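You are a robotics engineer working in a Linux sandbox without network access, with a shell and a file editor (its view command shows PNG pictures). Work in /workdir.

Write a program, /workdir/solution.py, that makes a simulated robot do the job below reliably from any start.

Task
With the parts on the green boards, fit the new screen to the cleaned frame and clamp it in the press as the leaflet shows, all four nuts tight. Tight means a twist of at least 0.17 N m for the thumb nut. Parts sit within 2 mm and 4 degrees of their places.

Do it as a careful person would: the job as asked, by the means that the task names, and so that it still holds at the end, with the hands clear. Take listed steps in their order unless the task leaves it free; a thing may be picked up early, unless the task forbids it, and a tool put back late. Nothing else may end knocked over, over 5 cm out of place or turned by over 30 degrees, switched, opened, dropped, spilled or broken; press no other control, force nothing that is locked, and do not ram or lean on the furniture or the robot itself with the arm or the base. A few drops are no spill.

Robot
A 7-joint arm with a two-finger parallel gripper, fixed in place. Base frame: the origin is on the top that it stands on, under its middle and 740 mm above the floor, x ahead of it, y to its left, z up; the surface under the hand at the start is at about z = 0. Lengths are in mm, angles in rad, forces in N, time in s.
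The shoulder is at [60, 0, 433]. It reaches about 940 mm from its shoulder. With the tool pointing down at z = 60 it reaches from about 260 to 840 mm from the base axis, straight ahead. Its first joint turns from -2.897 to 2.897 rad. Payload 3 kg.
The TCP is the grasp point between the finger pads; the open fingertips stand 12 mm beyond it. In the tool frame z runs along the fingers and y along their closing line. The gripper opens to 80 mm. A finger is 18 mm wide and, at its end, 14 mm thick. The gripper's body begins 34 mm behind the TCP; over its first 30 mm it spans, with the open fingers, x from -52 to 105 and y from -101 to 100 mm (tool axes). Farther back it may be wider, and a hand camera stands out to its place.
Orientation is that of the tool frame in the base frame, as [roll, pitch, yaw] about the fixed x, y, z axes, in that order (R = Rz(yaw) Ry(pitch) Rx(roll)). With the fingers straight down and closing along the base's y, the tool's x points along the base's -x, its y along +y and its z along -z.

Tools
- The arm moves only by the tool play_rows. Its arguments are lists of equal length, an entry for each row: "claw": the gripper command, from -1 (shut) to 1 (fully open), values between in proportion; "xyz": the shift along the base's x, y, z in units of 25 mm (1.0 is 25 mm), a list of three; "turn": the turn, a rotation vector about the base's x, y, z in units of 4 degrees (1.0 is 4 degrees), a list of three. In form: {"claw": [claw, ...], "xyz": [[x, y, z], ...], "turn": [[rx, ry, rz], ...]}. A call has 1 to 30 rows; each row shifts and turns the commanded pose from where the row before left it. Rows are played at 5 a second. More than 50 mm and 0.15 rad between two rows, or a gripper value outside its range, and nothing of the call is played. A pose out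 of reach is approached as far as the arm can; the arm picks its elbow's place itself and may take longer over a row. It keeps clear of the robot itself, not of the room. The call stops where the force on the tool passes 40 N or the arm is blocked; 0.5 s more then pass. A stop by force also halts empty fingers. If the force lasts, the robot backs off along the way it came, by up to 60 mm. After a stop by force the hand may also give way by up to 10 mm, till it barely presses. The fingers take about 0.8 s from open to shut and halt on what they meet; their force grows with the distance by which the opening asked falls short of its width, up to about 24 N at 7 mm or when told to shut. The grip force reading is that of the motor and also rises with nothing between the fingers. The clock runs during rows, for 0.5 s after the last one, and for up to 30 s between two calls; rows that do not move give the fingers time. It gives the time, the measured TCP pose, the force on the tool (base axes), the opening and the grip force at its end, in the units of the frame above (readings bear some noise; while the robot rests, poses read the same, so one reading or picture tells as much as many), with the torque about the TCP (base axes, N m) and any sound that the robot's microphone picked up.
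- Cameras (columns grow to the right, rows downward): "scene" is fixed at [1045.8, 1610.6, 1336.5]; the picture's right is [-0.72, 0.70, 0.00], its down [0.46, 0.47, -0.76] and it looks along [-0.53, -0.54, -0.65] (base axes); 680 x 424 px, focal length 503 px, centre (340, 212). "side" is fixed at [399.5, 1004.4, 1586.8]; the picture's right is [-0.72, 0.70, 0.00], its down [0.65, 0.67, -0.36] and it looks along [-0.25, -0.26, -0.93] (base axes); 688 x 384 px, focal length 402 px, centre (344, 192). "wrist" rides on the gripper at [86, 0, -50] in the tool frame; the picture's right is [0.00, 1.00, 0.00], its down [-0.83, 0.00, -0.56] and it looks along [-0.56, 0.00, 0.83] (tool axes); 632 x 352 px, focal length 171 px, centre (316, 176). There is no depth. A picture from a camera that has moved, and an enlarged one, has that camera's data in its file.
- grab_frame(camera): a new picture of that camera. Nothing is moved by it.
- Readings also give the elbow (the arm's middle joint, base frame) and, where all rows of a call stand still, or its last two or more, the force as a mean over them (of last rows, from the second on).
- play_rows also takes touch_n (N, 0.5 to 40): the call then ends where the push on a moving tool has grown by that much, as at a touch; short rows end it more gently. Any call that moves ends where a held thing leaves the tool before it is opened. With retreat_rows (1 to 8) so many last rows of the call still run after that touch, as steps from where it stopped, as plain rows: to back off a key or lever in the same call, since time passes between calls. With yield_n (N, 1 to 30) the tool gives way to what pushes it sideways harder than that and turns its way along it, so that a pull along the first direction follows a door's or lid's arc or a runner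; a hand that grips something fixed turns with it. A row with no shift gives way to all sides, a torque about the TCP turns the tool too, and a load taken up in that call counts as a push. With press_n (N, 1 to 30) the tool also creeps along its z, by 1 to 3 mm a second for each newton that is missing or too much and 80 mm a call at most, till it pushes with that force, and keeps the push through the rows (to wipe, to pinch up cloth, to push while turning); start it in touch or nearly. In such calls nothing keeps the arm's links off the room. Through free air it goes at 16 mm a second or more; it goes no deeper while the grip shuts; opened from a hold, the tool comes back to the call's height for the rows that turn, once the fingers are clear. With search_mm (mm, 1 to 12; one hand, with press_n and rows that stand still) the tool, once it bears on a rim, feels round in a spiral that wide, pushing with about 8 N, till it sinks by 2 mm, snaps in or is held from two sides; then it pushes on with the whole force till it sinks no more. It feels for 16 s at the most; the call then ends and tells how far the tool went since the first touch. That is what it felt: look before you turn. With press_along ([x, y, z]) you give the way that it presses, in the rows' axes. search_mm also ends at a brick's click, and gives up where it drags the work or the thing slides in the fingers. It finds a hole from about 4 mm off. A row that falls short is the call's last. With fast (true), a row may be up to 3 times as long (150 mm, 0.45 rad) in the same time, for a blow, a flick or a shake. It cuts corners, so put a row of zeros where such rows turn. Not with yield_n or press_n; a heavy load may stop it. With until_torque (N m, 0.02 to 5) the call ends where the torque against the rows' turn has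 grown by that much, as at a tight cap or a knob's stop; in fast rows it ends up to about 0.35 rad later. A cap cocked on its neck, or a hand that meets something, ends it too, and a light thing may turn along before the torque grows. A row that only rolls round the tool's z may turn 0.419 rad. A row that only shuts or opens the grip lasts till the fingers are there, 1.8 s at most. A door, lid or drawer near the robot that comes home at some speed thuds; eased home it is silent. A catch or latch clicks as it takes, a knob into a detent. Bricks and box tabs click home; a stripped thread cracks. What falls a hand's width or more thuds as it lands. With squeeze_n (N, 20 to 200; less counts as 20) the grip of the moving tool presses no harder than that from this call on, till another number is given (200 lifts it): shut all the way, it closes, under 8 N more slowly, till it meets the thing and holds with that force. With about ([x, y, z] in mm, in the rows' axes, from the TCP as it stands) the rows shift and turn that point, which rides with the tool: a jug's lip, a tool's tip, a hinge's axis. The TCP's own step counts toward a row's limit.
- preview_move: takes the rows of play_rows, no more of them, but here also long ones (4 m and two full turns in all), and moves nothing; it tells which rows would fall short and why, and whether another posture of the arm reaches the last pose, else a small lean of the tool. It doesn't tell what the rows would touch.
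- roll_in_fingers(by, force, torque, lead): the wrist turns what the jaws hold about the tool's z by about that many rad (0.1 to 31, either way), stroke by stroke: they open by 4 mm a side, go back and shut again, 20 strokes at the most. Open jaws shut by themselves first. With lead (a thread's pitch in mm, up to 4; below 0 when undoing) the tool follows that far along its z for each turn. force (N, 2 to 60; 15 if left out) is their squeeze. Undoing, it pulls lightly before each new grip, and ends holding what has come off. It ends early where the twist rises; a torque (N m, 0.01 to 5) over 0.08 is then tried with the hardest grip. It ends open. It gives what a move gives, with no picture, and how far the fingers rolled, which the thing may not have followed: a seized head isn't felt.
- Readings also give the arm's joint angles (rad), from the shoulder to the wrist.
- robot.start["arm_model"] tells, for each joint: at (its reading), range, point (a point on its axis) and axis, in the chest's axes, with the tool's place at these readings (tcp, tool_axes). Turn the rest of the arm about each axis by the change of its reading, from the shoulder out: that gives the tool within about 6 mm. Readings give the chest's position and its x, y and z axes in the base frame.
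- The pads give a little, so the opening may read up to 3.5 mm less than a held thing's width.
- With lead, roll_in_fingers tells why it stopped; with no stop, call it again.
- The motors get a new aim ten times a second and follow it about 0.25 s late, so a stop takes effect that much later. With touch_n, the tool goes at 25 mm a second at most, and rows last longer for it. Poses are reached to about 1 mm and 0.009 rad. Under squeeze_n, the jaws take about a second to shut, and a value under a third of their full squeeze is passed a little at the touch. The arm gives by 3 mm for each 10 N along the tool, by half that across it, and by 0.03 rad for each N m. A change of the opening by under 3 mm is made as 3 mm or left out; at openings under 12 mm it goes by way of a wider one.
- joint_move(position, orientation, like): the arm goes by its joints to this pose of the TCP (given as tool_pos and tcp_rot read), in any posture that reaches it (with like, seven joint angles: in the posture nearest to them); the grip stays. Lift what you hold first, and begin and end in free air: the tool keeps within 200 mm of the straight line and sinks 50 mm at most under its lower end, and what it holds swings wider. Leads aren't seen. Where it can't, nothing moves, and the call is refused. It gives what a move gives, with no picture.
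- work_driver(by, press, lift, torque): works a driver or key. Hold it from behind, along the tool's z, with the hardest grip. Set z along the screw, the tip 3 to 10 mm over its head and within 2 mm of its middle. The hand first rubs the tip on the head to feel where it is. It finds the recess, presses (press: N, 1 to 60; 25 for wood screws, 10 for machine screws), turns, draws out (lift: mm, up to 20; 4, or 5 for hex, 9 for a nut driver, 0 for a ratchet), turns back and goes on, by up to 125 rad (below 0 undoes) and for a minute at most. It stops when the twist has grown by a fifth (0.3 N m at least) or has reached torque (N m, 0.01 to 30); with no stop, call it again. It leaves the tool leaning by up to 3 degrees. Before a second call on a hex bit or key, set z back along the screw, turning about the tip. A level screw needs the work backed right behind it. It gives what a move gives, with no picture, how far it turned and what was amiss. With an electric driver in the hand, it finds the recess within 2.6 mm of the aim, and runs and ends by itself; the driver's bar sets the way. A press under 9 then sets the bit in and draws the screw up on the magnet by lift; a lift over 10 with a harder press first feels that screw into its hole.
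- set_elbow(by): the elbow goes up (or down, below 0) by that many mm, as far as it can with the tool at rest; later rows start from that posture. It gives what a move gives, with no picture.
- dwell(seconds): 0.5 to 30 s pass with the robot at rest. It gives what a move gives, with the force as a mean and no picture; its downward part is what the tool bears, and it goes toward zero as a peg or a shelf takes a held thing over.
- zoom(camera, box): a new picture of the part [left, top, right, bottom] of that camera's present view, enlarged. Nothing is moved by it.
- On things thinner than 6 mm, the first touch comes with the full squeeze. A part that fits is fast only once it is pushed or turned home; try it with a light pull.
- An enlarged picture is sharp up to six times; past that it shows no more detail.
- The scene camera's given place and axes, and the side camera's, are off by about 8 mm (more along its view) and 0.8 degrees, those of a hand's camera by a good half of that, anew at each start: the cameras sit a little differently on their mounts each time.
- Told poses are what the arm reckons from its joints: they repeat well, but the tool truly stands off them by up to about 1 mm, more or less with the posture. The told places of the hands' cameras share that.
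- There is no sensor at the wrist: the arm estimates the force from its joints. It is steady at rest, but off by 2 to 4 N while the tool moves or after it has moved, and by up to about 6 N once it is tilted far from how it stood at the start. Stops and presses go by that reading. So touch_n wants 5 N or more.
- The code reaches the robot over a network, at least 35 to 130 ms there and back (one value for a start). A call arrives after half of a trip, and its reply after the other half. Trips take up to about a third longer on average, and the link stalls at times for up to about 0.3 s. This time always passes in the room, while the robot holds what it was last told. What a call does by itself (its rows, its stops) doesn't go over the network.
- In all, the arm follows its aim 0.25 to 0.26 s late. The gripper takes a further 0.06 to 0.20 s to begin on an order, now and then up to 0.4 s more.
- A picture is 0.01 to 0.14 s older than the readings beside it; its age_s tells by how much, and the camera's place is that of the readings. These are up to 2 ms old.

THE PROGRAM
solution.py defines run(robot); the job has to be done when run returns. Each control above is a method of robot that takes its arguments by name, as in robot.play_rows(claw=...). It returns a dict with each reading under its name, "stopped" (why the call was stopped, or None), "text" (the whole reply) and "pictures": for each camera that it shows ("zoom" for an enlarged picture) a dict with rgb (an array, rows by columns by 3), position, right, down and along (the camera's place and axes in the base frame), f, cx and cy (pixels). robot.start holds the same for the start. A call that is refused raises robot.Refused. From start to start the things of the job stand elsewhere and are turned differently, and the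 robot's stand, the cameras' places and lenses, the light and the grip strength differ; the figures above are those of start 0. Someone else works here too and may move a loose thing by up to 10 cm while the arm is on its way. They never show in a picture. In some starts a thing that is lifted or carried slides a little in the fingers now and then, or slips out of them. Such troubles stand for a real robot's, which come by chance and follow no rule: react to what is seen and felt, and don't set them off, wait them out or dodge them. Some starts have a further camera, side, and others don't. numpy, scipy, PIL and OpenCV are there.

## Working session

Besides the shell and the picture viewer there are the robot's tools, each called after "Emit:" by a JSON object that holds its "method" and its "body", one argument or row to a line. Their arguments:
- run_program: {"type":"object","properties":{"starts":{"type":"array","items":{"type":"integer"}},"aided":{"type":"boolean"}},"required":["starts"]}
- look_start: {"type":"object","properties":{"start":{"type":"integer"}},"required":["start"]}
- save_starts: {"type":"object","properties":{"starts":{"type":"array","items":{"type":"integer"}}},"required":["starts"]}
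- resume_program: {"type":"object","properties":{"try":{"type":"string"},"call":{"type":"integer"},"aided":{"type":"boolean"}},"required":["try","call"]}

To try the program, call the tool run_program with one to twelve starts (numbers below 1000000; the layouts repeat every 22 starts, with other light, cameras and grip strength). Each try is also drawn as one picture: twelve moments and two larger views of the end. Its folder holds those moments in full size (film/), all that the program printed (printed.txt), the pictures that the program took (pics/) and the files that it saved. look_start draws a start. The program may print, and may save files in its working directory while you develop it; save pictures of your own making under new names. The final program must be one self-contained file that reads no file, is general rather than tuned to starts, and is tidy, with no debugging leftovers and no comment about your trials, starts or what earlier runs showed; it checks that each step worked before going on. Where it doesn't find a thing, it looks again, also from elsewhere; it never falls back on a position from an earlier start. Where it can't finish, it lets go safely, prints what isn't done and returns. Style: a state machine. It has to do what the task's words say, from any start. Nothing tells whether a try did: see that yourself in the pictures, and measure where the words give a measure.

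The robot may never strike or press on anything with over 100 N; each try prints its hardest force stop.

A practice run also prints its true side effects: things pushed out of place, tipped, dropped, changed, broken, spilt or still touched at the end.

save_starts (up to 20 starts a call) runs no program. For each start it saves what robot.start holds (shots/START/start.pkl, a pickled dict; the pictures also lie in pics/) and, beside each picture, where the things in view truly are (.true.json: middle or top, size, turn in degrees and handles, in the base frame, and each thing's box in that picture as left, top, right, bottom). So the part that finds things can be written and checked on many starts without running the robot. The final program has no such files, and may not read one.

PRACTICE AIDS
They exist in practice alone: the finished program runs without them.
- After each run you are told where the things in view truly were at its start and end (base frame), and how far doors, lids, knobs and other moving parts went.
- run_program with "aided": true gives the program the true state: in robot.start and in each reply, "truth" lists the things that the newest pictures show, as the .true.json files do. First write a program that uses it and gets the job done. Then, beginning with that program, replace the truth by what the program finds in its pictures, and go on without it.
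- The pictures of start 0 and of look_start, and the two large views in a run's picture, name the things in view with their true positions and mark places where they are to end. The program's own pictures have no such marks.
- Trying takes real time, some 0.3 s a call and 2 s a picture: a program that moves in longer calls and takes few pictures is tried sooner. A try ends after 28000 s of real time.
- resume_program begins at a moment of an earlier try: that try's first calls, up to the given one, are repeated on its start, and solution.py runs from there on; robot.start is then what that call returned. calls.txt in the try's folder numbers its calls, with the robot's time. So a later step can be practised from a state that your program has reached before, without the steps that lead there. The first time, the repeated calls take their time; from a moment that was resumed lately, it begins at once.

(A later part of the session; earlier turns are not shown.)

Emit:
{"method": "run_program", "body": {
  "starts": [4,6,7,9,11,13,18,19],
  "aided": true
}}

```text
start 4: the program ran to its end; ended at 178 s after 182 calls; force stops 0; side effects: none; picture: runs/014_start4/film.png
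truly, at the start (base frame, mm): cleaned phone frame middle [625.0, 434.0, 17.0], turned -149.0 degrees; selfie camera middle [293.0, 93.0, 15.0], turned -135.0 degrees; fingerprint reader middle [453.0, 26.0, 2.0], turned -97.0 degrees; replacement screen middle [666.0, 368.0, 21.0], turned -148.0 degrees; pressure pad middle [429.0, -40.0, 17.0], turned -45.0 degrees; press plate middle [776.0, 362.0, 23.0], turned 113.0 degrees; end stop middle [559.0, 50.0, 9.0], turned 98.0 degrees; end stop middle [398.0, -124.0, 14.0], turned 115.0 degrees; stop sleeve middle [397.0, 235.0, 8.0], turned -90.0 degrees; stop sleeve middle [355.0, 134.0, 8.0], turned 118.0 degrees; stop sleeve middle [320.0, 82.0, 13.0], turned 133.0 degrees; thumb nut middle [647.0, 137.0, 8.0], turned 129.0 degrees; thumb nut middle [391.0, 67.0, 10.0], turned 69.0 degrees; thumb nut middle [510.0, -8.0, 8.0], turned 11.0 degrees; thumb nut middle [254.0, 192.0, 8.0], turned 168.0 degrees; camera glass middle [283.0, -233.0, 15.0], turned -135.0 degrees
truly, at the end (base frame, mm): cleaned phone frame middle [625.0, 434.0, 17.0], turned -149.0 degrees; selfie camera middle [293.0, 93.0, 15.0], turned -135.0 degrees; earpiece middle [258.0, 57.0, 15.0], turned -135.0 degrees; fingerprint reader middle [453.0, 26.0, 2.0], turned -97.0 degrees; replacement screen middle [666.0, 368.0, 21.0], turned -148.0 degrees; pressure pad middle [429.0, -40.0, 17.0], turned -45.0 degrees; press plate middle [776.0, 362.0, 23.0], turned 113.0 degrees; end stop middle [559.0, 50.0, 9.0], turned 98.0 degrees; end stop middle [398.0, -124.0, 14.0], turned 115.0 degrees; stop sleeve middle [397.0, 235.0, 8.0], turned -90.0 degrees; stop sleeve middle [231.0, 93.0, 8.0], turned 168.0 degrees; stop sleeve middle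 [355.0, 134.0, 8.0], turned 118.0 degrees; stop sleeve middle [320.0, 82.0, 13.0], turned 133.0 degrees; thumb nut middle [647.0, 137.0, 8.0], turned 129.0 degrees; thumb nut middle [391.0, 67.0, 10.0], turned 69.0 degrees; thumb nut middle [510.0, -8.0, 8.0], turned 11.0 degrees
[ 0.14  0.24  0.28  1.37 -3.05  1.69] 12.324526612199554

start 6: the program ran to its end; ended at 205 s after 182 calls; force stops 0; side effects: none; picture: runs/014_start6/film.png
truly, at the start (base frame, mm): cleaned phone frame middle [657.0, 547.0, 17.0], turned -133.0 degrees; fingerprint reader middle [354.0, 234.0, 2.0], turned -148.0 degrees; replacement screen middle [714.0, 494.0, 14.0], turned -133.0 degrees; pressure pad middle [535.0, 66.0, 17.0], turned -45.0 degrees; press plate middle [756.0, 465.0, 30.0], turned 49.0 degrees; end stop middle [530.0, -74.0, 9.0], turned -161.0 degrees; end stop middle [649.0, 142.0, 9.0], turned -95.0 degrees; stop sleeve middle [433.0, 353.0, 8.0], turned 45.0 degrees; stop sleeve middle [283.0, 97.0, 7.0], turned -49.0 degrees; stop sleeve middle [435.0, 252.0, 8.0], turned 144.0 degrees; stop sleeve middle [602.0, 84.0, 8.0], turned -29.0 degrees; thumb nut middle [544.0, 364.0, 8.0], turned 13.0 degrees; thumb nut middle [462.0, 278.0, 8.0], turned -44.0 degrees; thumb nut middle [285.0, 245.0, 8.0], turned -146.0 degrees; thumb nut middle [363.0, 304.0, 8.0], turned 14.0 degrees
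truly, at the end (base frame, mm): cleaned phone frame middle [657.0, 547.0, 17.0], turned -133.0 degrees; selfie camera middle [399.0, 199.0, 15.0], turned -135.0 degrees; earpiece middle [364.0, 163.0, 15.0], turned -135.0 degrees; fingerprint reader middle [354.0, 234.0, 2.0], turned -148.0 degrees; replacement screen middle [714.0, 494.0, 14.0], turned -133.0 degrees; pressure pad middle [535.0, 66.0, 17.0], turned -45.0 degrees; press plate middle [756.0, 465.0, 30.0], turned 49.0 degrees; end stop middle [530.0, -74.0, 9.0], turned -161.0 degrees; end stop middle [649.0, 142.0, 9.0], turned -95.0 degrees; stop sleeve middle [433.0, 353.0, 8.0], turned 45.0 degrees; stop sleeve middle [283.0, 97.0, 7.0], turned -49.0 degrees; stop sleeve middle [602.0, 84.0, 8.0], turned -29.0 degrees; thumb nut middle [544.0, 364.0, 8.0], turned 13.0 degrees; thumb nut middle [462.0, 278.0, 8.0], turned -44.0 degrees; thumb nut middle [285.0, 245.0, 8.0], turned -146.0 degrees; thumb nut middle [363.0, 304.0, 8.0], turned 14.0 degrees
[ 0.25  0.72  0.5   1.39 -5.29  5.57] 11.895493906085425
fingerprint reader [354.0, 234.0, 2.0] a move fell short 71

start 7: the program ran to its end; ended at 182 s after 183 calls; force stops 0; side effects: none; picture: runs/014_start7/film.png
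truly, at the start (base frame, mm): cleaned phone frame middle [663.0, 550.0, 17.0], turned -138.0 degrees; selfie camera middle [364.0, 234.0, 15.0], turned -135.0 degrees; earpiece middle [329.0, 199.0, 15.0], turned -135.0 degrees; replacement screen middle [715.0, 492.0, 14.0], turned -138.0 degrees; pressure pad middle [500.0, 101.0, 17.0], turned -45.0 degrees; press plate middle [691.0, 382.0, 29.0], turned -174.0 degrees; end stop middle [516.0, 175.0, 8.0], turned -144.0 degrees; end stop middle [555.0, -83.0, 9.0], turned 142.0 degrees; stop sleeve middle [455.0, 73.0, 13.0], turned -69.0 degrees; stop sleeve middle [339.0, 124.0, 13.0], turned -119.0 degrees; stop sleeve middle [277.0, 93.0, 7.0], turned 136.0 degrees; thumb nut middle [534.0, 470.0, 8.0], turned -112.0 degrees; thumb nut middle [634.0, 163.0, 8.0], turned 151.0 degrees; thumb nut middle [409.0, 365.0, 8.0], turned -5.0 degrees; thumb nut middle [286.0, 254.0, 8.0], turned -99.0 degrees; wide green parts board middle [412.0, 115.0, 7.0], turned -135.0 degrees
truly, at the end (base frame, mm): cleaned phone frame middle [663.0, 550.0, 17.0], turned -138.0 degrees; selfie camera middle [364.0, 234.0, 15.0], turned -135.0 degrees; earpiece middle [329.0, 199.0, 15.0], turned -135.0 degrees; fingerprint reader middle [251.0, 307.0, 2.0], turned 11.0 degrees; replacement screen middle [715.0, 492.0, 14.0], turned -138.0 degrees; pressure pad middle [500.0, 101.0, 17.0], turned -45.0 degrees; press plate middle [691.0, 382.0, 29.0], turned -174.0 degrees; end stop middle [516.0, 175.0, 8.0], turned -144.0 degrees; end stop middle [555.0, -83.0, 9.0], turned 142.0 degrees; stop sleeve middle [339.0, 124.0, 13.0], turned -119.0 degrees; stop sleeve middle [232.0, 274.0, 8.0], turned 151.0 degrees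; thumb nut middle [534.0, 470.0, 8.0], turned -112.0 degrees; thumb nut middle [634.0, 163.0, 8.0], turned 151.0 degrees; thumb nut middle [409.0, 365.0, 8.0], turned -5.0 degrees; thumb nut middle [286.0, 254.0, 8.0], turned -99.0 degrees; wide green parts board middle [412.0, 115.0, 7.0], turned -135.0 degrees
[ 0.04 -0.13  0.31  3.38 -1.97 -2.05] 12.524610843582899

start 9: the program ran to its end; ended at 190 s after 231 calls; force stops 0; side effects: none; picture: runs/014_start9/film.png
truly, at the start (base frame, mm): cleaned phone frame middle [571.0, 475.0, 17.0], turned -135.0 degrees; earpiece middle [293.0, 93.0, 15.0], turned -135.0 degrees; replacement screen middle [626.0, 420.0, 14.0], turned -135.0 degrees; pressure pad middle [465.0, -5.0, 17.0], turned -45.0 degrees; press plate middle [660.0, 376.0, 30.0], turned -6.0 degrees; end stop middle [334.0, -7.0, 14.0], turned -172.0 degrees; end stop middle [619.0, 88.0, 9.0], turned 125.0 degrees; stop sleeve middle [385.0, -146.0, 7.0], turned -57.0 degrees; stop sleeve middle [256.0, 225.0, 8.0], turned -162.0 degrees; stop sleeve middle [526.0, -153.0, 8.0], turned -146.0 degrees; stop sleeve middle [472.0, 331.0, 8.0], turned -109.0 degrees; thumb nut middle [665.0, 138.0, 8.0], turned -53.0 degrees; thumb nut middle [398.0, 181.0, 8.0], turned 125.0 degrees; thumb nut middle [449.0, 214.0, 8.0], turned 97.0 degrees; thumb nut middle [343.0, 84.0, 13.0], turned -61.0 degrees; wide green parts board middle [377.0, 9.0, 7.0], turned -135.0 degrees
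truly, at the end (base frame, mm): cleaned phone frame middle [571.0, 475.0, 17.0], turned -135.0 degrees; selfie camera middle [329.0, 128.0, 15.0], turned -135.0 degrees; earpiece middle [293.0, 93.0, 15.0], turned -135.0 degrees; replacement screen middle [626.0, 420.0, 14.0], turned -135.0 degrees; pressure pad middle [465.0, -5.0, 17.0], turned -45.0 degrees; press plate middle [660.0, 376.0, 30.0], turned -6.0 degrees; end stop middle [334.0, -7.0, 14.0], turned -172.0 degrees; end stop middle [619.0, 88.0, 9.0], turned 125.0 degrees; stop sleeve middle [256.0, 225.0, 8.0], turned -162.0 degrees; stop sleeve middle [472.0, 331.0, 8.0], turned -109.0 degrees; thumb nut middle [665.0, 138.0, 8.0], turned -53.0 degrees; thumb nut middle [398.0, 181.0, 8.0], turned 125.0 degrees; thumb nut middle [449.0, 214.0, 8.0], turned 97.0 degrees; thumb nut middle [343.0, 84.0, 13.0], turned -61.0 degrees; wide green parts board middle [377.0, 9.0, 7.0], turned -135.0 degrees; small blue parts board middle [244.0, -124.0, 7.0], turned -135.0 degrees
[ 0.06  0.01  0.38 -0.11 -2.88  0.07] 12.564710940727581
thumb nut [665.0, 138.0, 8.0] there is no place to look from 192

start 11: the program ran to its end; ended at 200 s after 194 calls; force stops 0; side effects: none; picture: runs/014_start11/film.png
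truly, at the start (base frame, mm): cleaned phone frame middle [563.0, 472.0, 17.0], turned -120.0 degrees; selfie camera middle [364.0, 163.0, 15.0], turned -135.0 degrees; earpiece middle [329.0, 128.0, 15.0], turned -135.0 degrees; replacement screen middle [630.0, 433.0, 14.0], turned -120.0 degrees; pressure pad middle [500.0, 30.0, 17.0], turned -45.0 degrees; press plate middle [761.0, 448.0, 25.0], turned -100.0 degrees; end stop middle [627.0, 162.0, 9.0], turned 129.0 degrees; end stop middle [526.0, -120.0, 9.0], turned -40.0 degrees; stop sleeve middle [591.0, 118.0, 8.0], turned 26.0 degrees; stop sleeve middle [387.0, 243.0, 8.0], turned -51.0 degrees; stop sleeve middle [649.0, 88.0, 8.0], turned 3.0 degrees; thumb nut middle [342.0, 329.0, 8.0], turned -60.0 degrees; thumb nut middle [445.0, 251.0, 8.0], turned -50.0 degrees; thumb nut middle [299.0, 370.0, 8.0], turned 139.0 degrees; thumb nut middle [602.0, 60.0, 8.0], turned 114.0 degrees; camera glass middle [341.0, -170.0, 15.0], turned -133.0 degrees
truly, at the end (base frame, mm): cleaned phone frame middle [563.0, 472.0, 17.0], turned -120.0 degrees; selfie camera middle [364.0, 163.0, 15.0], turned -135.0 degrees; earpiece middle [329.0, 128.0, 15.0], turned -135.0 degrees; fingerprint reader middle [310.0, -77.0, 11.0], turned -44.0 degrees; replacement screen middle [630.0, 433.0, 14.0], turned -120.0 degrees; pressure pad middle [500.0, 30.0, 17.0], turned -45.0 degrees; press plate middle [761.0, 448.0, 25.0], turned -100.0 degrees; end stop middle [627.0, 162.0, 9.0], turned 129.0 degrees; end stop middle [526.0, -120.0, 9.0], turned -40.0 degrees; stop sleeve middle [591.0, 118.0, 8.0], turned 26.0 degrees; stop sleeve middle [387.0, 243.0, 8.0], turned -51.0 degrees; stop sleeve middle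 [261.0, 131.0, 8.0], turned 154.0 degrees; thumb nut middle [342.0, 329.0, 8.0], turned -60.0 degrees; thumb nut middle [445.0, 251.0, 8.0], turned -50.0 degrees; thumb nut middle [299.0, 370.0, 8.0], turned 139.0 degrees; thumb nut middle [602.0, 60.0, 8.0], turned 114.0 degrees
[ 0.15 -0.18  0.3   0.26 -2.98 -1.47] 11.934675038262224

start 13: the program ran to its end; ended at 202 s after 184 calls; force stops 0; side effects: none; picture: runs/014_start13/film.png
truly, at the start (base frame, mm): cleaned phone frame middle [110.0, 774.0, 17.0], turned -61.0 degrees; replacement screen middle [178.0, 812.0, 14.0], turned -61.0 degrees; pressure pad middle [382.0, 425.0, 17.0], turned 0.0 degrees; press plate middle [217.0, 807.0, 30.0], turned 106.0 degrees; end stop middle [252.0, 358.0, 14.0], turned -128.0 degrees; end stop middle [215.0, 582.0, 9.0], turned -124.0 degrees; stop sleeve middle [408.0, 590.0, 8.0], turned 104.0 degrees; stop sleeve middle [486.0, 286.0, 8.0], turned 3.0 degrees; stop sleeve middle [265.0, 281.0, 13.0], turned -70.0 degrees; thumb nut middle [558.0, 361.0, 8.0], turned -40.0 degrees; thumb nut middle [175.0, 466.0, 13.0], turned 77.0 degrees; thumb nut middle [100.0, 571.0, 8.0], turned 36.0 degrees; thumb nut middle [131.0, 330.0, 8.0], turned 128.0 degrees; wide green parts board middle [310.0, 373.0, 7.0], turned -90.0 degrees; board cover plate middle [340.0, 207.0, 14.0], turned -90.0 degrees; camera glass middle [415.0, 185.0, 15.0], turned -90.0 degrees
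truly, at the end (base frame, mm): cleaned phone frame middle [110.0, 774.0, 17.0], turned -61.0 degrees; selfie camera middle [192.0, 423.0, 15.0], turned -90.0 degrees; earpiece middle [192.0, 373.0, 15.0], turned -90.0 degrees; fingerprint reader middle [193.0, 636.0, 2.0], turned 103.0 degrees; replacement screen middle [178.0, 812.0, 14.0], turned -61.0 degrees; pressure pad middle [382.0, 425.0, 17.0], turned 0.0 degrees; press plate middle [217.0, 807.0, 30.0], turned 106.0 degrees; end stop middle [252.0, 358.0, 14.0], turned -128.0 degrees; end stop middle [215.0, 582.0, 9.0], turned -124.0 degrees; stop sleeve middle [234.0, 404.0, 13.0], turned 40.0 degrees; stop sleeve middle [408.0, 590.0, 8.0], turned 104.0 degrees; stop sleeve middle [265.0, 281.0, 13.0], turned -70.0 degrees; thumb nut middle [558.0, 361.0, 8.0], turned -40.0 degrees; thumb nut middle [175.0, 466.0, 13.0], turned 77.0 degrees; thumb nut middle [100.0, 571.0, 8.0], turned 36.0 degrees; thumb nut middle [131.0, 330.0, 8.0], turned 128.0 degrees
[-0.04  0.26 -0.1   2.37  0.75  1.56] 12.115477074872315
end stop [252.0, 358.0, 14.0] a move fell short 92

start 18: the program ran to its end; ended at 203 s after 201 calls; force stops 0; side effects: none; picture: runs/014_start18/film.png
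truly, at the start (base frame, mm): cleaned phone frame middle [628.0, 438.0, 17.0], turned -112.0 degrees; fingerprint reader middle [327.0, 190.0, 5.0], turned 49.0 degrees; replacement screen middle [700.0, 409.0, 21.0], turned -112.0 degrees; pressure pad middle [480.0, 38.0, 17.0], turned -47.0 degrees; press plate middle [762.0, 462.0, 27.0], turned -106.0 degrees; end stop middle [322.0, 26.0, 14.0], turned 166.0 degrees; end stop middle [293.0, 93.0, 14.0], turned -2.0 degrees; stop sleeve middle [540.0, 318.0, 8.0], turned -118.0 degrees; stop sleeve middle [498.0, 370.0, 8.0], turned 12.0 degrees; stop sleeve middle [453.0, 231.0, 8.0], turned 97.0 degrees; stop sleeve middle [548.0, 98.0, 8.0], turned 87.0 degrees; thumb nut middle [426.0, 265.0, 8.0], turned 148.0 degrees; thumb nut middle [644.0, 126.0, 8.0], turned 134.0 degrees; thumb nut middle [425.0, 139.0, 13.0], turned -60.0 degrees; thumb nut middle [318.0, 299.0, 8.0], turned 137.0 degrees
truly, at the end (base frame, mm): cleaned phone frame middle [628.0, 438.0, 17.0], turned -112.0 degrees; selfie camera middle [349.0, 175.0, 15.0], turned -137.0 degrees; earpiece middle [312.0, 141.0, 15.0], turned -137.0 degrees; fingerprint reader middle [327.0, 190.0, 5.0], turned 49.0 degrees; replacement screen middle [700.0, 409.0, 21.0], turned -112.0 degrees; pressure pad middle [480.0, 38.0, 17.0], turned -47.0 degrees; press plate middle [762.0, 462.0, 27.0], turned -106.0 degrees; end stop middle [322.0, 26.0, 14.0], turned 166.0 degrees; end stop middle [293.0, 93.0, 14.0], turned -2.0 degrees; stop sleeve middle [453.0, 231.0, 8.0], turned 97.0 degrees; stop sleeve middle [548.0, 98.0, 8.0], turned 87.0 degrees; thumb nut middle [426.0, 265.0, 8.0], turned 148.0 degrees; thumb nut middle [644.0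, 126.0, 8.0], turned 134.0 degrees; thumb nut middle [370.0, 93.0, 13.0], turned -67.0 degrees; thumb nut middle [318.0, 299.0, 8.0], turned 137.0 degrees; wide green parts board middle [393.0, 55.0, 7.0], turned -137.0 degrees
[ 0.22  0.22  0.38 -0.28 -3.8   1.91] 12.347588552651784

start 19: the program ran to its end; ended at 171 s after 180 calls; force stops 0; side effects: none; picture: runs/014_start19/film.png
truly, at the start (base frame, mm): cleaned phone frame middle [485.0, -686.0, 17.0], turned 133.0 degrees; replacement screen middle [428.0, -740.0, 14.0], turned 133.0 degrees; pressure pad middle [30.0, -500.0, 17.0], turned -135.0 degrees; press plate middle [391.0, -780.0, 30.0], turned -9.0 degrees; end stop middle [193.0, -253.0, 9.0], turned 67.0 degrees; end stop middle [129.0, -402.0, 14.0], turned -33.0 degrees; stop sleeve middle [416.0, -539.0, 8.0], turned -64.0 degrees; thumb nut middle [-99.0, -566.0, 8.0], turned 49.0 degrees; thumb nut middle [381.0, -287.0, 8.0], turned 150.0 degrees; thumb nut middle [126.0, -599.0, 8.0], turned -150.0 degrees; thumb nut middle [158.0, -477.0, 8.0], turned 85.0 degrees
truly, at the end (base frame, mm): cleaned phone frame middle [485.0, -686.0, 17.0], turned 133.0 degrees; selfie camera middle [163.0, -364.0, 15.0], turned 135.0 degrees; earpiece middle [128.0, -329.0, 15.0], turned 135.0 degrees; fingerprint reader middle [93.0, -203.0, 2.0], turned 52.0 degrees; replacement screen middle [428.0, -740.0, 14.0], turned 133.0 degrees; pressure pad middle [30.0, -500.0, 17.0], turned -135.0 degrees; press plate middle [391.0, -780.0, 30.0], turned -9.0 degrees; end stop middle [193.0, -253.0, 9.0], turned 67.0 degrees; end stop middle [129.0, -402.0, 14.0], turned -33.0 degrees; stop sleeve middle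 [165.0, -416.0, 13.0], turned 177.0 degrees; thumb nut middle [-99.0, -566.0, 8.0], turned 49.0 degrees; thumb nut middle [381.0, -287.0, 8.0], turned 150.0 degrees; thumb nut middle [126.0, -599.0, 8.0], turned -150.0 degrees; thumb nut middle [158.0, -477.0, 8.0], turned 85.0 degrees; ear speaker middle [23.0, -228.0, 16.0], turned 135.0 degrees; front camera middle [-7.0, -198.0, 16.0], turned 135.0 degrees
[ 0.16  0.19  0.42  2.39 -3.86  0.45] 12.282189139867382
```

```bash
cd /workdir && ls && wc -l src/*.py && cat src/a_geometry.py src/b_models.py src/c_things.py
```

```text
__pycache__
build.sh
cal2.pkl
cal3.pkl
dev.py
dev_cal.py
devtail.py
exp.py
grid.py
mont.py
ortho.py
pics
pre.py
runs
shots
solution.py
src
start0
t1.py
t10.py
t11.py
t2.py
t3.py
t4.py
t5.py
t6.py
t7.py
t8.py
t9.py
truth_all.pkl
truthtab.py
v
   82 src/a_geometry.py
  146 src/b_models.py
   27 src/c_things.py
  116 src/d_vision.py
  124 src/e_fitting.py
   83 src/f_hand.py
  163 src/g_arm.py
   65 src/h_bench.py
  138 src/i_scout.py
  944 total
import numpy as np
import cv2
from scipy.sparse import coo_matrix
from scipy.sparse.csgraph import connected_components
from scipy.spatial import ConvexHull, cKDTree
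from scipy.spatial.transform import Rotation

# ----------------------------------------------------------------------------------------------
# Geometry. Poses are 4 x 4 matrices, lengths are in mm.
# ----------------------------------------------------------------------------------------------

X, Y, Z = np.eye(3)


def unit(v):
    v = np.asarray(v, float)
    return v / np.maximum(np.linalg.norm(v, axis=-1, keepdims=True), 1e-12)


def pose(position=(0, 0, 0), axes=np.eye(3)):
    result = np.eye(4)
    result[:3, :3], result[:3, 3] = axes, position
    return result


def shift(x=0.0, y=0.0, z=0.0):
    return pose((x, y, z))


def turn(axis, degrees):
    return pose(axes=Rotation.from_rotvec(unit(axis) * np.radians(degrees)).as_matrix())


def nudge(step):
    """The pose made of a shift step[:3] and a rotation vector step[3:]."""
    return pose(step[:3], Rotation.from_rotvec(step[3:]).as_matrix())


def inverse(p):
    return pose(-p[:3, :3].T @ p[:3, 3], p[:3, :3].T)


def place(p, points):
    return np.asarray(points, float) @ p[:3, :3].T + p[:3, 3]


def difference(goal, now):
    """The shift and the rotation vector, in base axes, that take one pose to another."""
    rotation = Rotation.from_matrix(goal[:3, :3] @ now[:3, :3].T).as_rotvec()
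    return np.r_[goal[:3, 3] - now[:3, 3], rotation]


def moved(p, step):
    """A pose shifted and turned about its own origin by a step in base axes."""
    return pose(p[:3, 3] + step[:3], Rotation.from_rotvec(step[3:]).as_matrix() @ p[:3, :3])


def angle(a, b):
    return np.degrees(np.arccos(np.clip(unit(a) @ unit(b), -1, 1)))


def heading(v):
    return np.degrees(np.arctan2(v[1], v[0]))


def wrap(degrees, period=360):
    return (degrees + period / 2) % period - period / 2


def upright(p):
    """The level pose nearest to a pose."""
    return pose(p[:3, 3]) @ turn(Z, heading(p[:3, 0]))


def tool_down(yaw, pitch=0.0):
    """Fingers down and the camera looking along yaw; pitch lifts the camera's side."""
    return turn(Z, yaw) @ turn(Y, 180 + pitch)


def grid(xs, ys, z=0.0):
    gx, gy = np.meshgrid(xs, ys)
    return np.dstack([gx, gy, np.full(gx.shape, float(z))])


# ----------------------------------------------------------------------------------------------
# Models. A thing is told by samples of its edges, samples of its skin, and boxes that hide.
# ----------------------------------------------------------------------------------------------

POINT, TANGENT, FACE_A, FACE_B, OUTWARD = (slice(i, i + 3) for i in range(0, 15, 3))
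ROUNDED, CONTRAST = 15, 16
NORMAL, COLOUR = slice(3, 6), 6


class Model:
    def __init__(self, edges=(), skin=(), boxes=()):
        self.edges = np.reshape(edges, (-1, 17)).astype(float)
        self.skin = np.reshape(skin, (-1, 7)).astype(float)
        self.boxes = list(boxes)

    def __add__(self, other):
        return Model(np.vstack([self.edges, other.edges]), np.vstack([self.skin, other.skin]),
                     self.boxes + other.boxes)

    def at(self, p):
        result = Model(self.edges, self.skin, [(p @ middle, half) for middle, half in self.boxes])
        for rows, directions in ((result.edges, (TANGENT, FACE_A, FACE_B, OUTWARD)), (result.skin, (NORMAL,))):
            rows[:, POINT] = place(p, rows[:, POINT])
            for part in directions:
                rows[:, part] = rows[:, part] @ p[:3, :3].T
        return result

    def seen_from(self, eye, boxes=()):
        """The edges and the skin that face an eye and that no box hides."""
        sight = eye - self.edges[:, POINT]
        a, b = ((sight * self.edges[:, face]).sum(1) > 0 for face in (FACE_A, FACE_B))
        edges = self.edges[np.where(self.edges[:, ROUNDED] > 0, a != b, a | b)]
        facing = (unit(eye - self.skin[:, POINT]) * self.skin[:, NORMAL]).sum(1) > 0.25
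        skin = self.skin[facing & (self.skin[:, COLOUR] >= 0)]
        return [rows[~hidden(rows[:, POINT], eye, self.boxes + list(boxes))] for rows in (edges, skin)]


def box(low, high):
    low, high = np.minimum(low, high), np.maximum(low, high)
    return pose((low + high) / 2), (high - low) / 2


def hidden(points, eye, boxes):
    result = np.zeros(len(points), bool)
    for middle, half in boxes:
        start = place(inverse(middle), points)
        way = place(inverse(middle), eye) - start + 1e-9
        near, far = (-half - start) / way, (half - start) / way
        enters, leaves = np.minimum(near, far).max(1), np.maximum(near, far).min(1)
        result |= (enters < leaves) & (leaves > 0) & (enters < 1)
    return result


def distance_to(points, boxes):
    """How far points are from the nearest box; below zero inside one."""
    result = np.full(len(points), np.inf)
    for middle, half in boxes:
        beyond = abs(place(inverse(middle), points)) - half
        gap = np.linalg.norm(np.maximum(beyond, 0), axis=1) + np.minimum(beyond.max(1), 0)
        result = np.minimum(result, gap)
    return result


def rectangle(length, width, radius=0.0, centre=(0, 0)):
    """A counter-clockwise outline."""
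    points = []
    for quarter, (sx, sy) in enumerate(((1, 1), (-1, 1), (-1, -1), (1, -1))):
        arc = np.radians(90 * quarter + (np.linspace(0, 90, 7) if radius else np.zeros(1)))
        corner = np.array([sx * (length / 2 - radius), sy * (width / 2 - radius)])
        points.append(corner + radius * np.c_[np.cos(arc), np.sin(arc)])
    return np.vstack(points) + centre


def circle(diameter, centre=(0, 0)):
    arc = np.radians(np.arange(0, 360, 7.5))
    return diameter / 2 * np.c_[np.cos(arc), np.sin(arc)] + centre


def edge_model(points, tangents, face_a, face_b, outward, rounded=0, contrast=0):
    rows = np.empty((len(points), 17))
    rows[:, POINT], rows[:, TANGENT], rows[:, OUTWARD] = points, tangents, outward
    rows[:, FACE_A], rows[:, FACE_B] = face_a, face_b
    rows[:, ROUNDED], rows[:, CONTRAST] = rounded, contrast
    return Model(edges=rows)


def skin_model(points, normals, colour):
    rows = np.empty((len(points), 7))
    rows[:, POINT], rows[:, NORMAL], rows[:, COLOUR] = points, normals, colour
    return Model(skin=rows)


def along(outline, z, step, closed=True):
    """Evenly spaced points of an outline, with their tangents and outward normals."""
    outline = np.asarray(outline, float)
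    sides = (np.roll(outline, -1, 0) - outline)[:None if closed else -1]
    ends = np.cumsum(np.linalg.norm(sides, axis=1))
    count = max(int(round(ends[-1] / step)), 12 if closed else 2)
    at = (np.arange(count) + 0.5) * ends[-1] / count
    index = np.searchsorted(ends, at)
    tangents = np.c_[unit(sides)[index], np.zeros(count)]
    flat = outline[index] + sides[index] - tangents[:, :2] * (ends[index] - at)[:, None]
    return np.c_[flat, np.full(count, z)], tangents, np.cross(tangents, Z)


def mark(outline, z, step, contrast=0, facing=Z, closed=True):
    """An outline drawn on a face; contrast is 1 where it is brighter inside, -1 where darker."""
    points, tangents, outward = along(outline, z, step, closed)
    return edge_model(points, tangents, facing, facing, outward, 0, contrast)


def patch(outline, z, step, colour=-1, facing=Z, holes=()):
    """The skin of a level face."""
    def inside(shape, point):
        return cv2.pointPolygonTest(np.float32(shape), tuple(point[:2]), False) > 0

    low, high = np.min(outline, 0), np.max(outline, 0)
    counts = np.maximum(np.round((high - low) / step), 2)
    points = grid(*(a + (np.arange(n) + 0.5) * (b - a) / n for a, b, n in zip(low, high, counts)), z)
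    points = [p for p in points.reshape(-1, 3) if inside(outline, p) and not any(inside(h, p) for h in holes)]
    return skin_model(np.reshape(points, (-1, 3)), facing, colour)


def wall(outline, bottom, top, step, colour=-1):
    """The skin of upright sides."""
    count = max(int(round((top - bottom) / step)), 1)
    rings = (along(outline, bottom + (i + 0.5) * (top - bottom) / count, step) for i in range(count))
    return sum((skin_model(points, outward, colour) for points, _, outward in rings), Model())


def prism(outline, bottom, top, step, contrast=0):
    """The edges of an upright convex prism. Edges of rounded sides show only in outline."""
    model = Model()
    for z, facing in ((top, Z), (bottom, -Z)):
        points, tangents, outward = along(outline, z, step)
        model += edge_model(points, tangents, facing, outward, outward + facing, 0, contrast)
    after = np.cross(np.c_[unit(np.roll(outline, -1, 0) - outline), np.zeros(len(outline))], Z)
    before = np.roll(after, 1, 0)
    rounded = (after * before).sum(1) > 0.8
    count = int((top - bottom) / step)
    for i in range(count):
        points = np.c_[outline, np.full(len(outline), bottom + (i + 0.5) * (top - bottom) / count)]
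        model += edge_model(points, Z, before, after, before + after, rounded, contrast)
    return model


# ----------------------------------------------------------------------------------------------
# The things of the job. The press's frame lies on its top, with x along the arrow.
# ----------------------------------------------------------------------------------------------

DARK, PALE, YELLOW, ORANGE, RED, GREEN, BLUE = range(7)


def corners(x, y):
    return [(x, y), (-x, y), (-x, -y), (x, -y)]


STUDS, STUD_HEIGHT = corners(52.2, 41.1), 33.0
PRESS_OUTLINE = rectangle(184.8, 108.6, 6)


def press_model():
    arrow = np.array([(0, -3), (8, -3), (8, -7.5), (18.5, 0), (8, 7.5), (8, 3), (0, 3)]) + (12.95, 44.2)
    model = mark(PRESS_OUTLINE, -1.06, 5, -1) + mark(arrow, 0, 2, 1) + patch(arrow, 0, 2, YELLOW)
    model += patch(rectangle(170, 70), 0, 12, DARK)
    for hole, stud in zip(corners(76.85, 15.05), STUDS):
        model += mark(circle(5.1, hole), 0, 2, -1) + mark(circle(4.1, stud), STUD_HEIGHT, 2)
    return model


PRESS = press_model()
```

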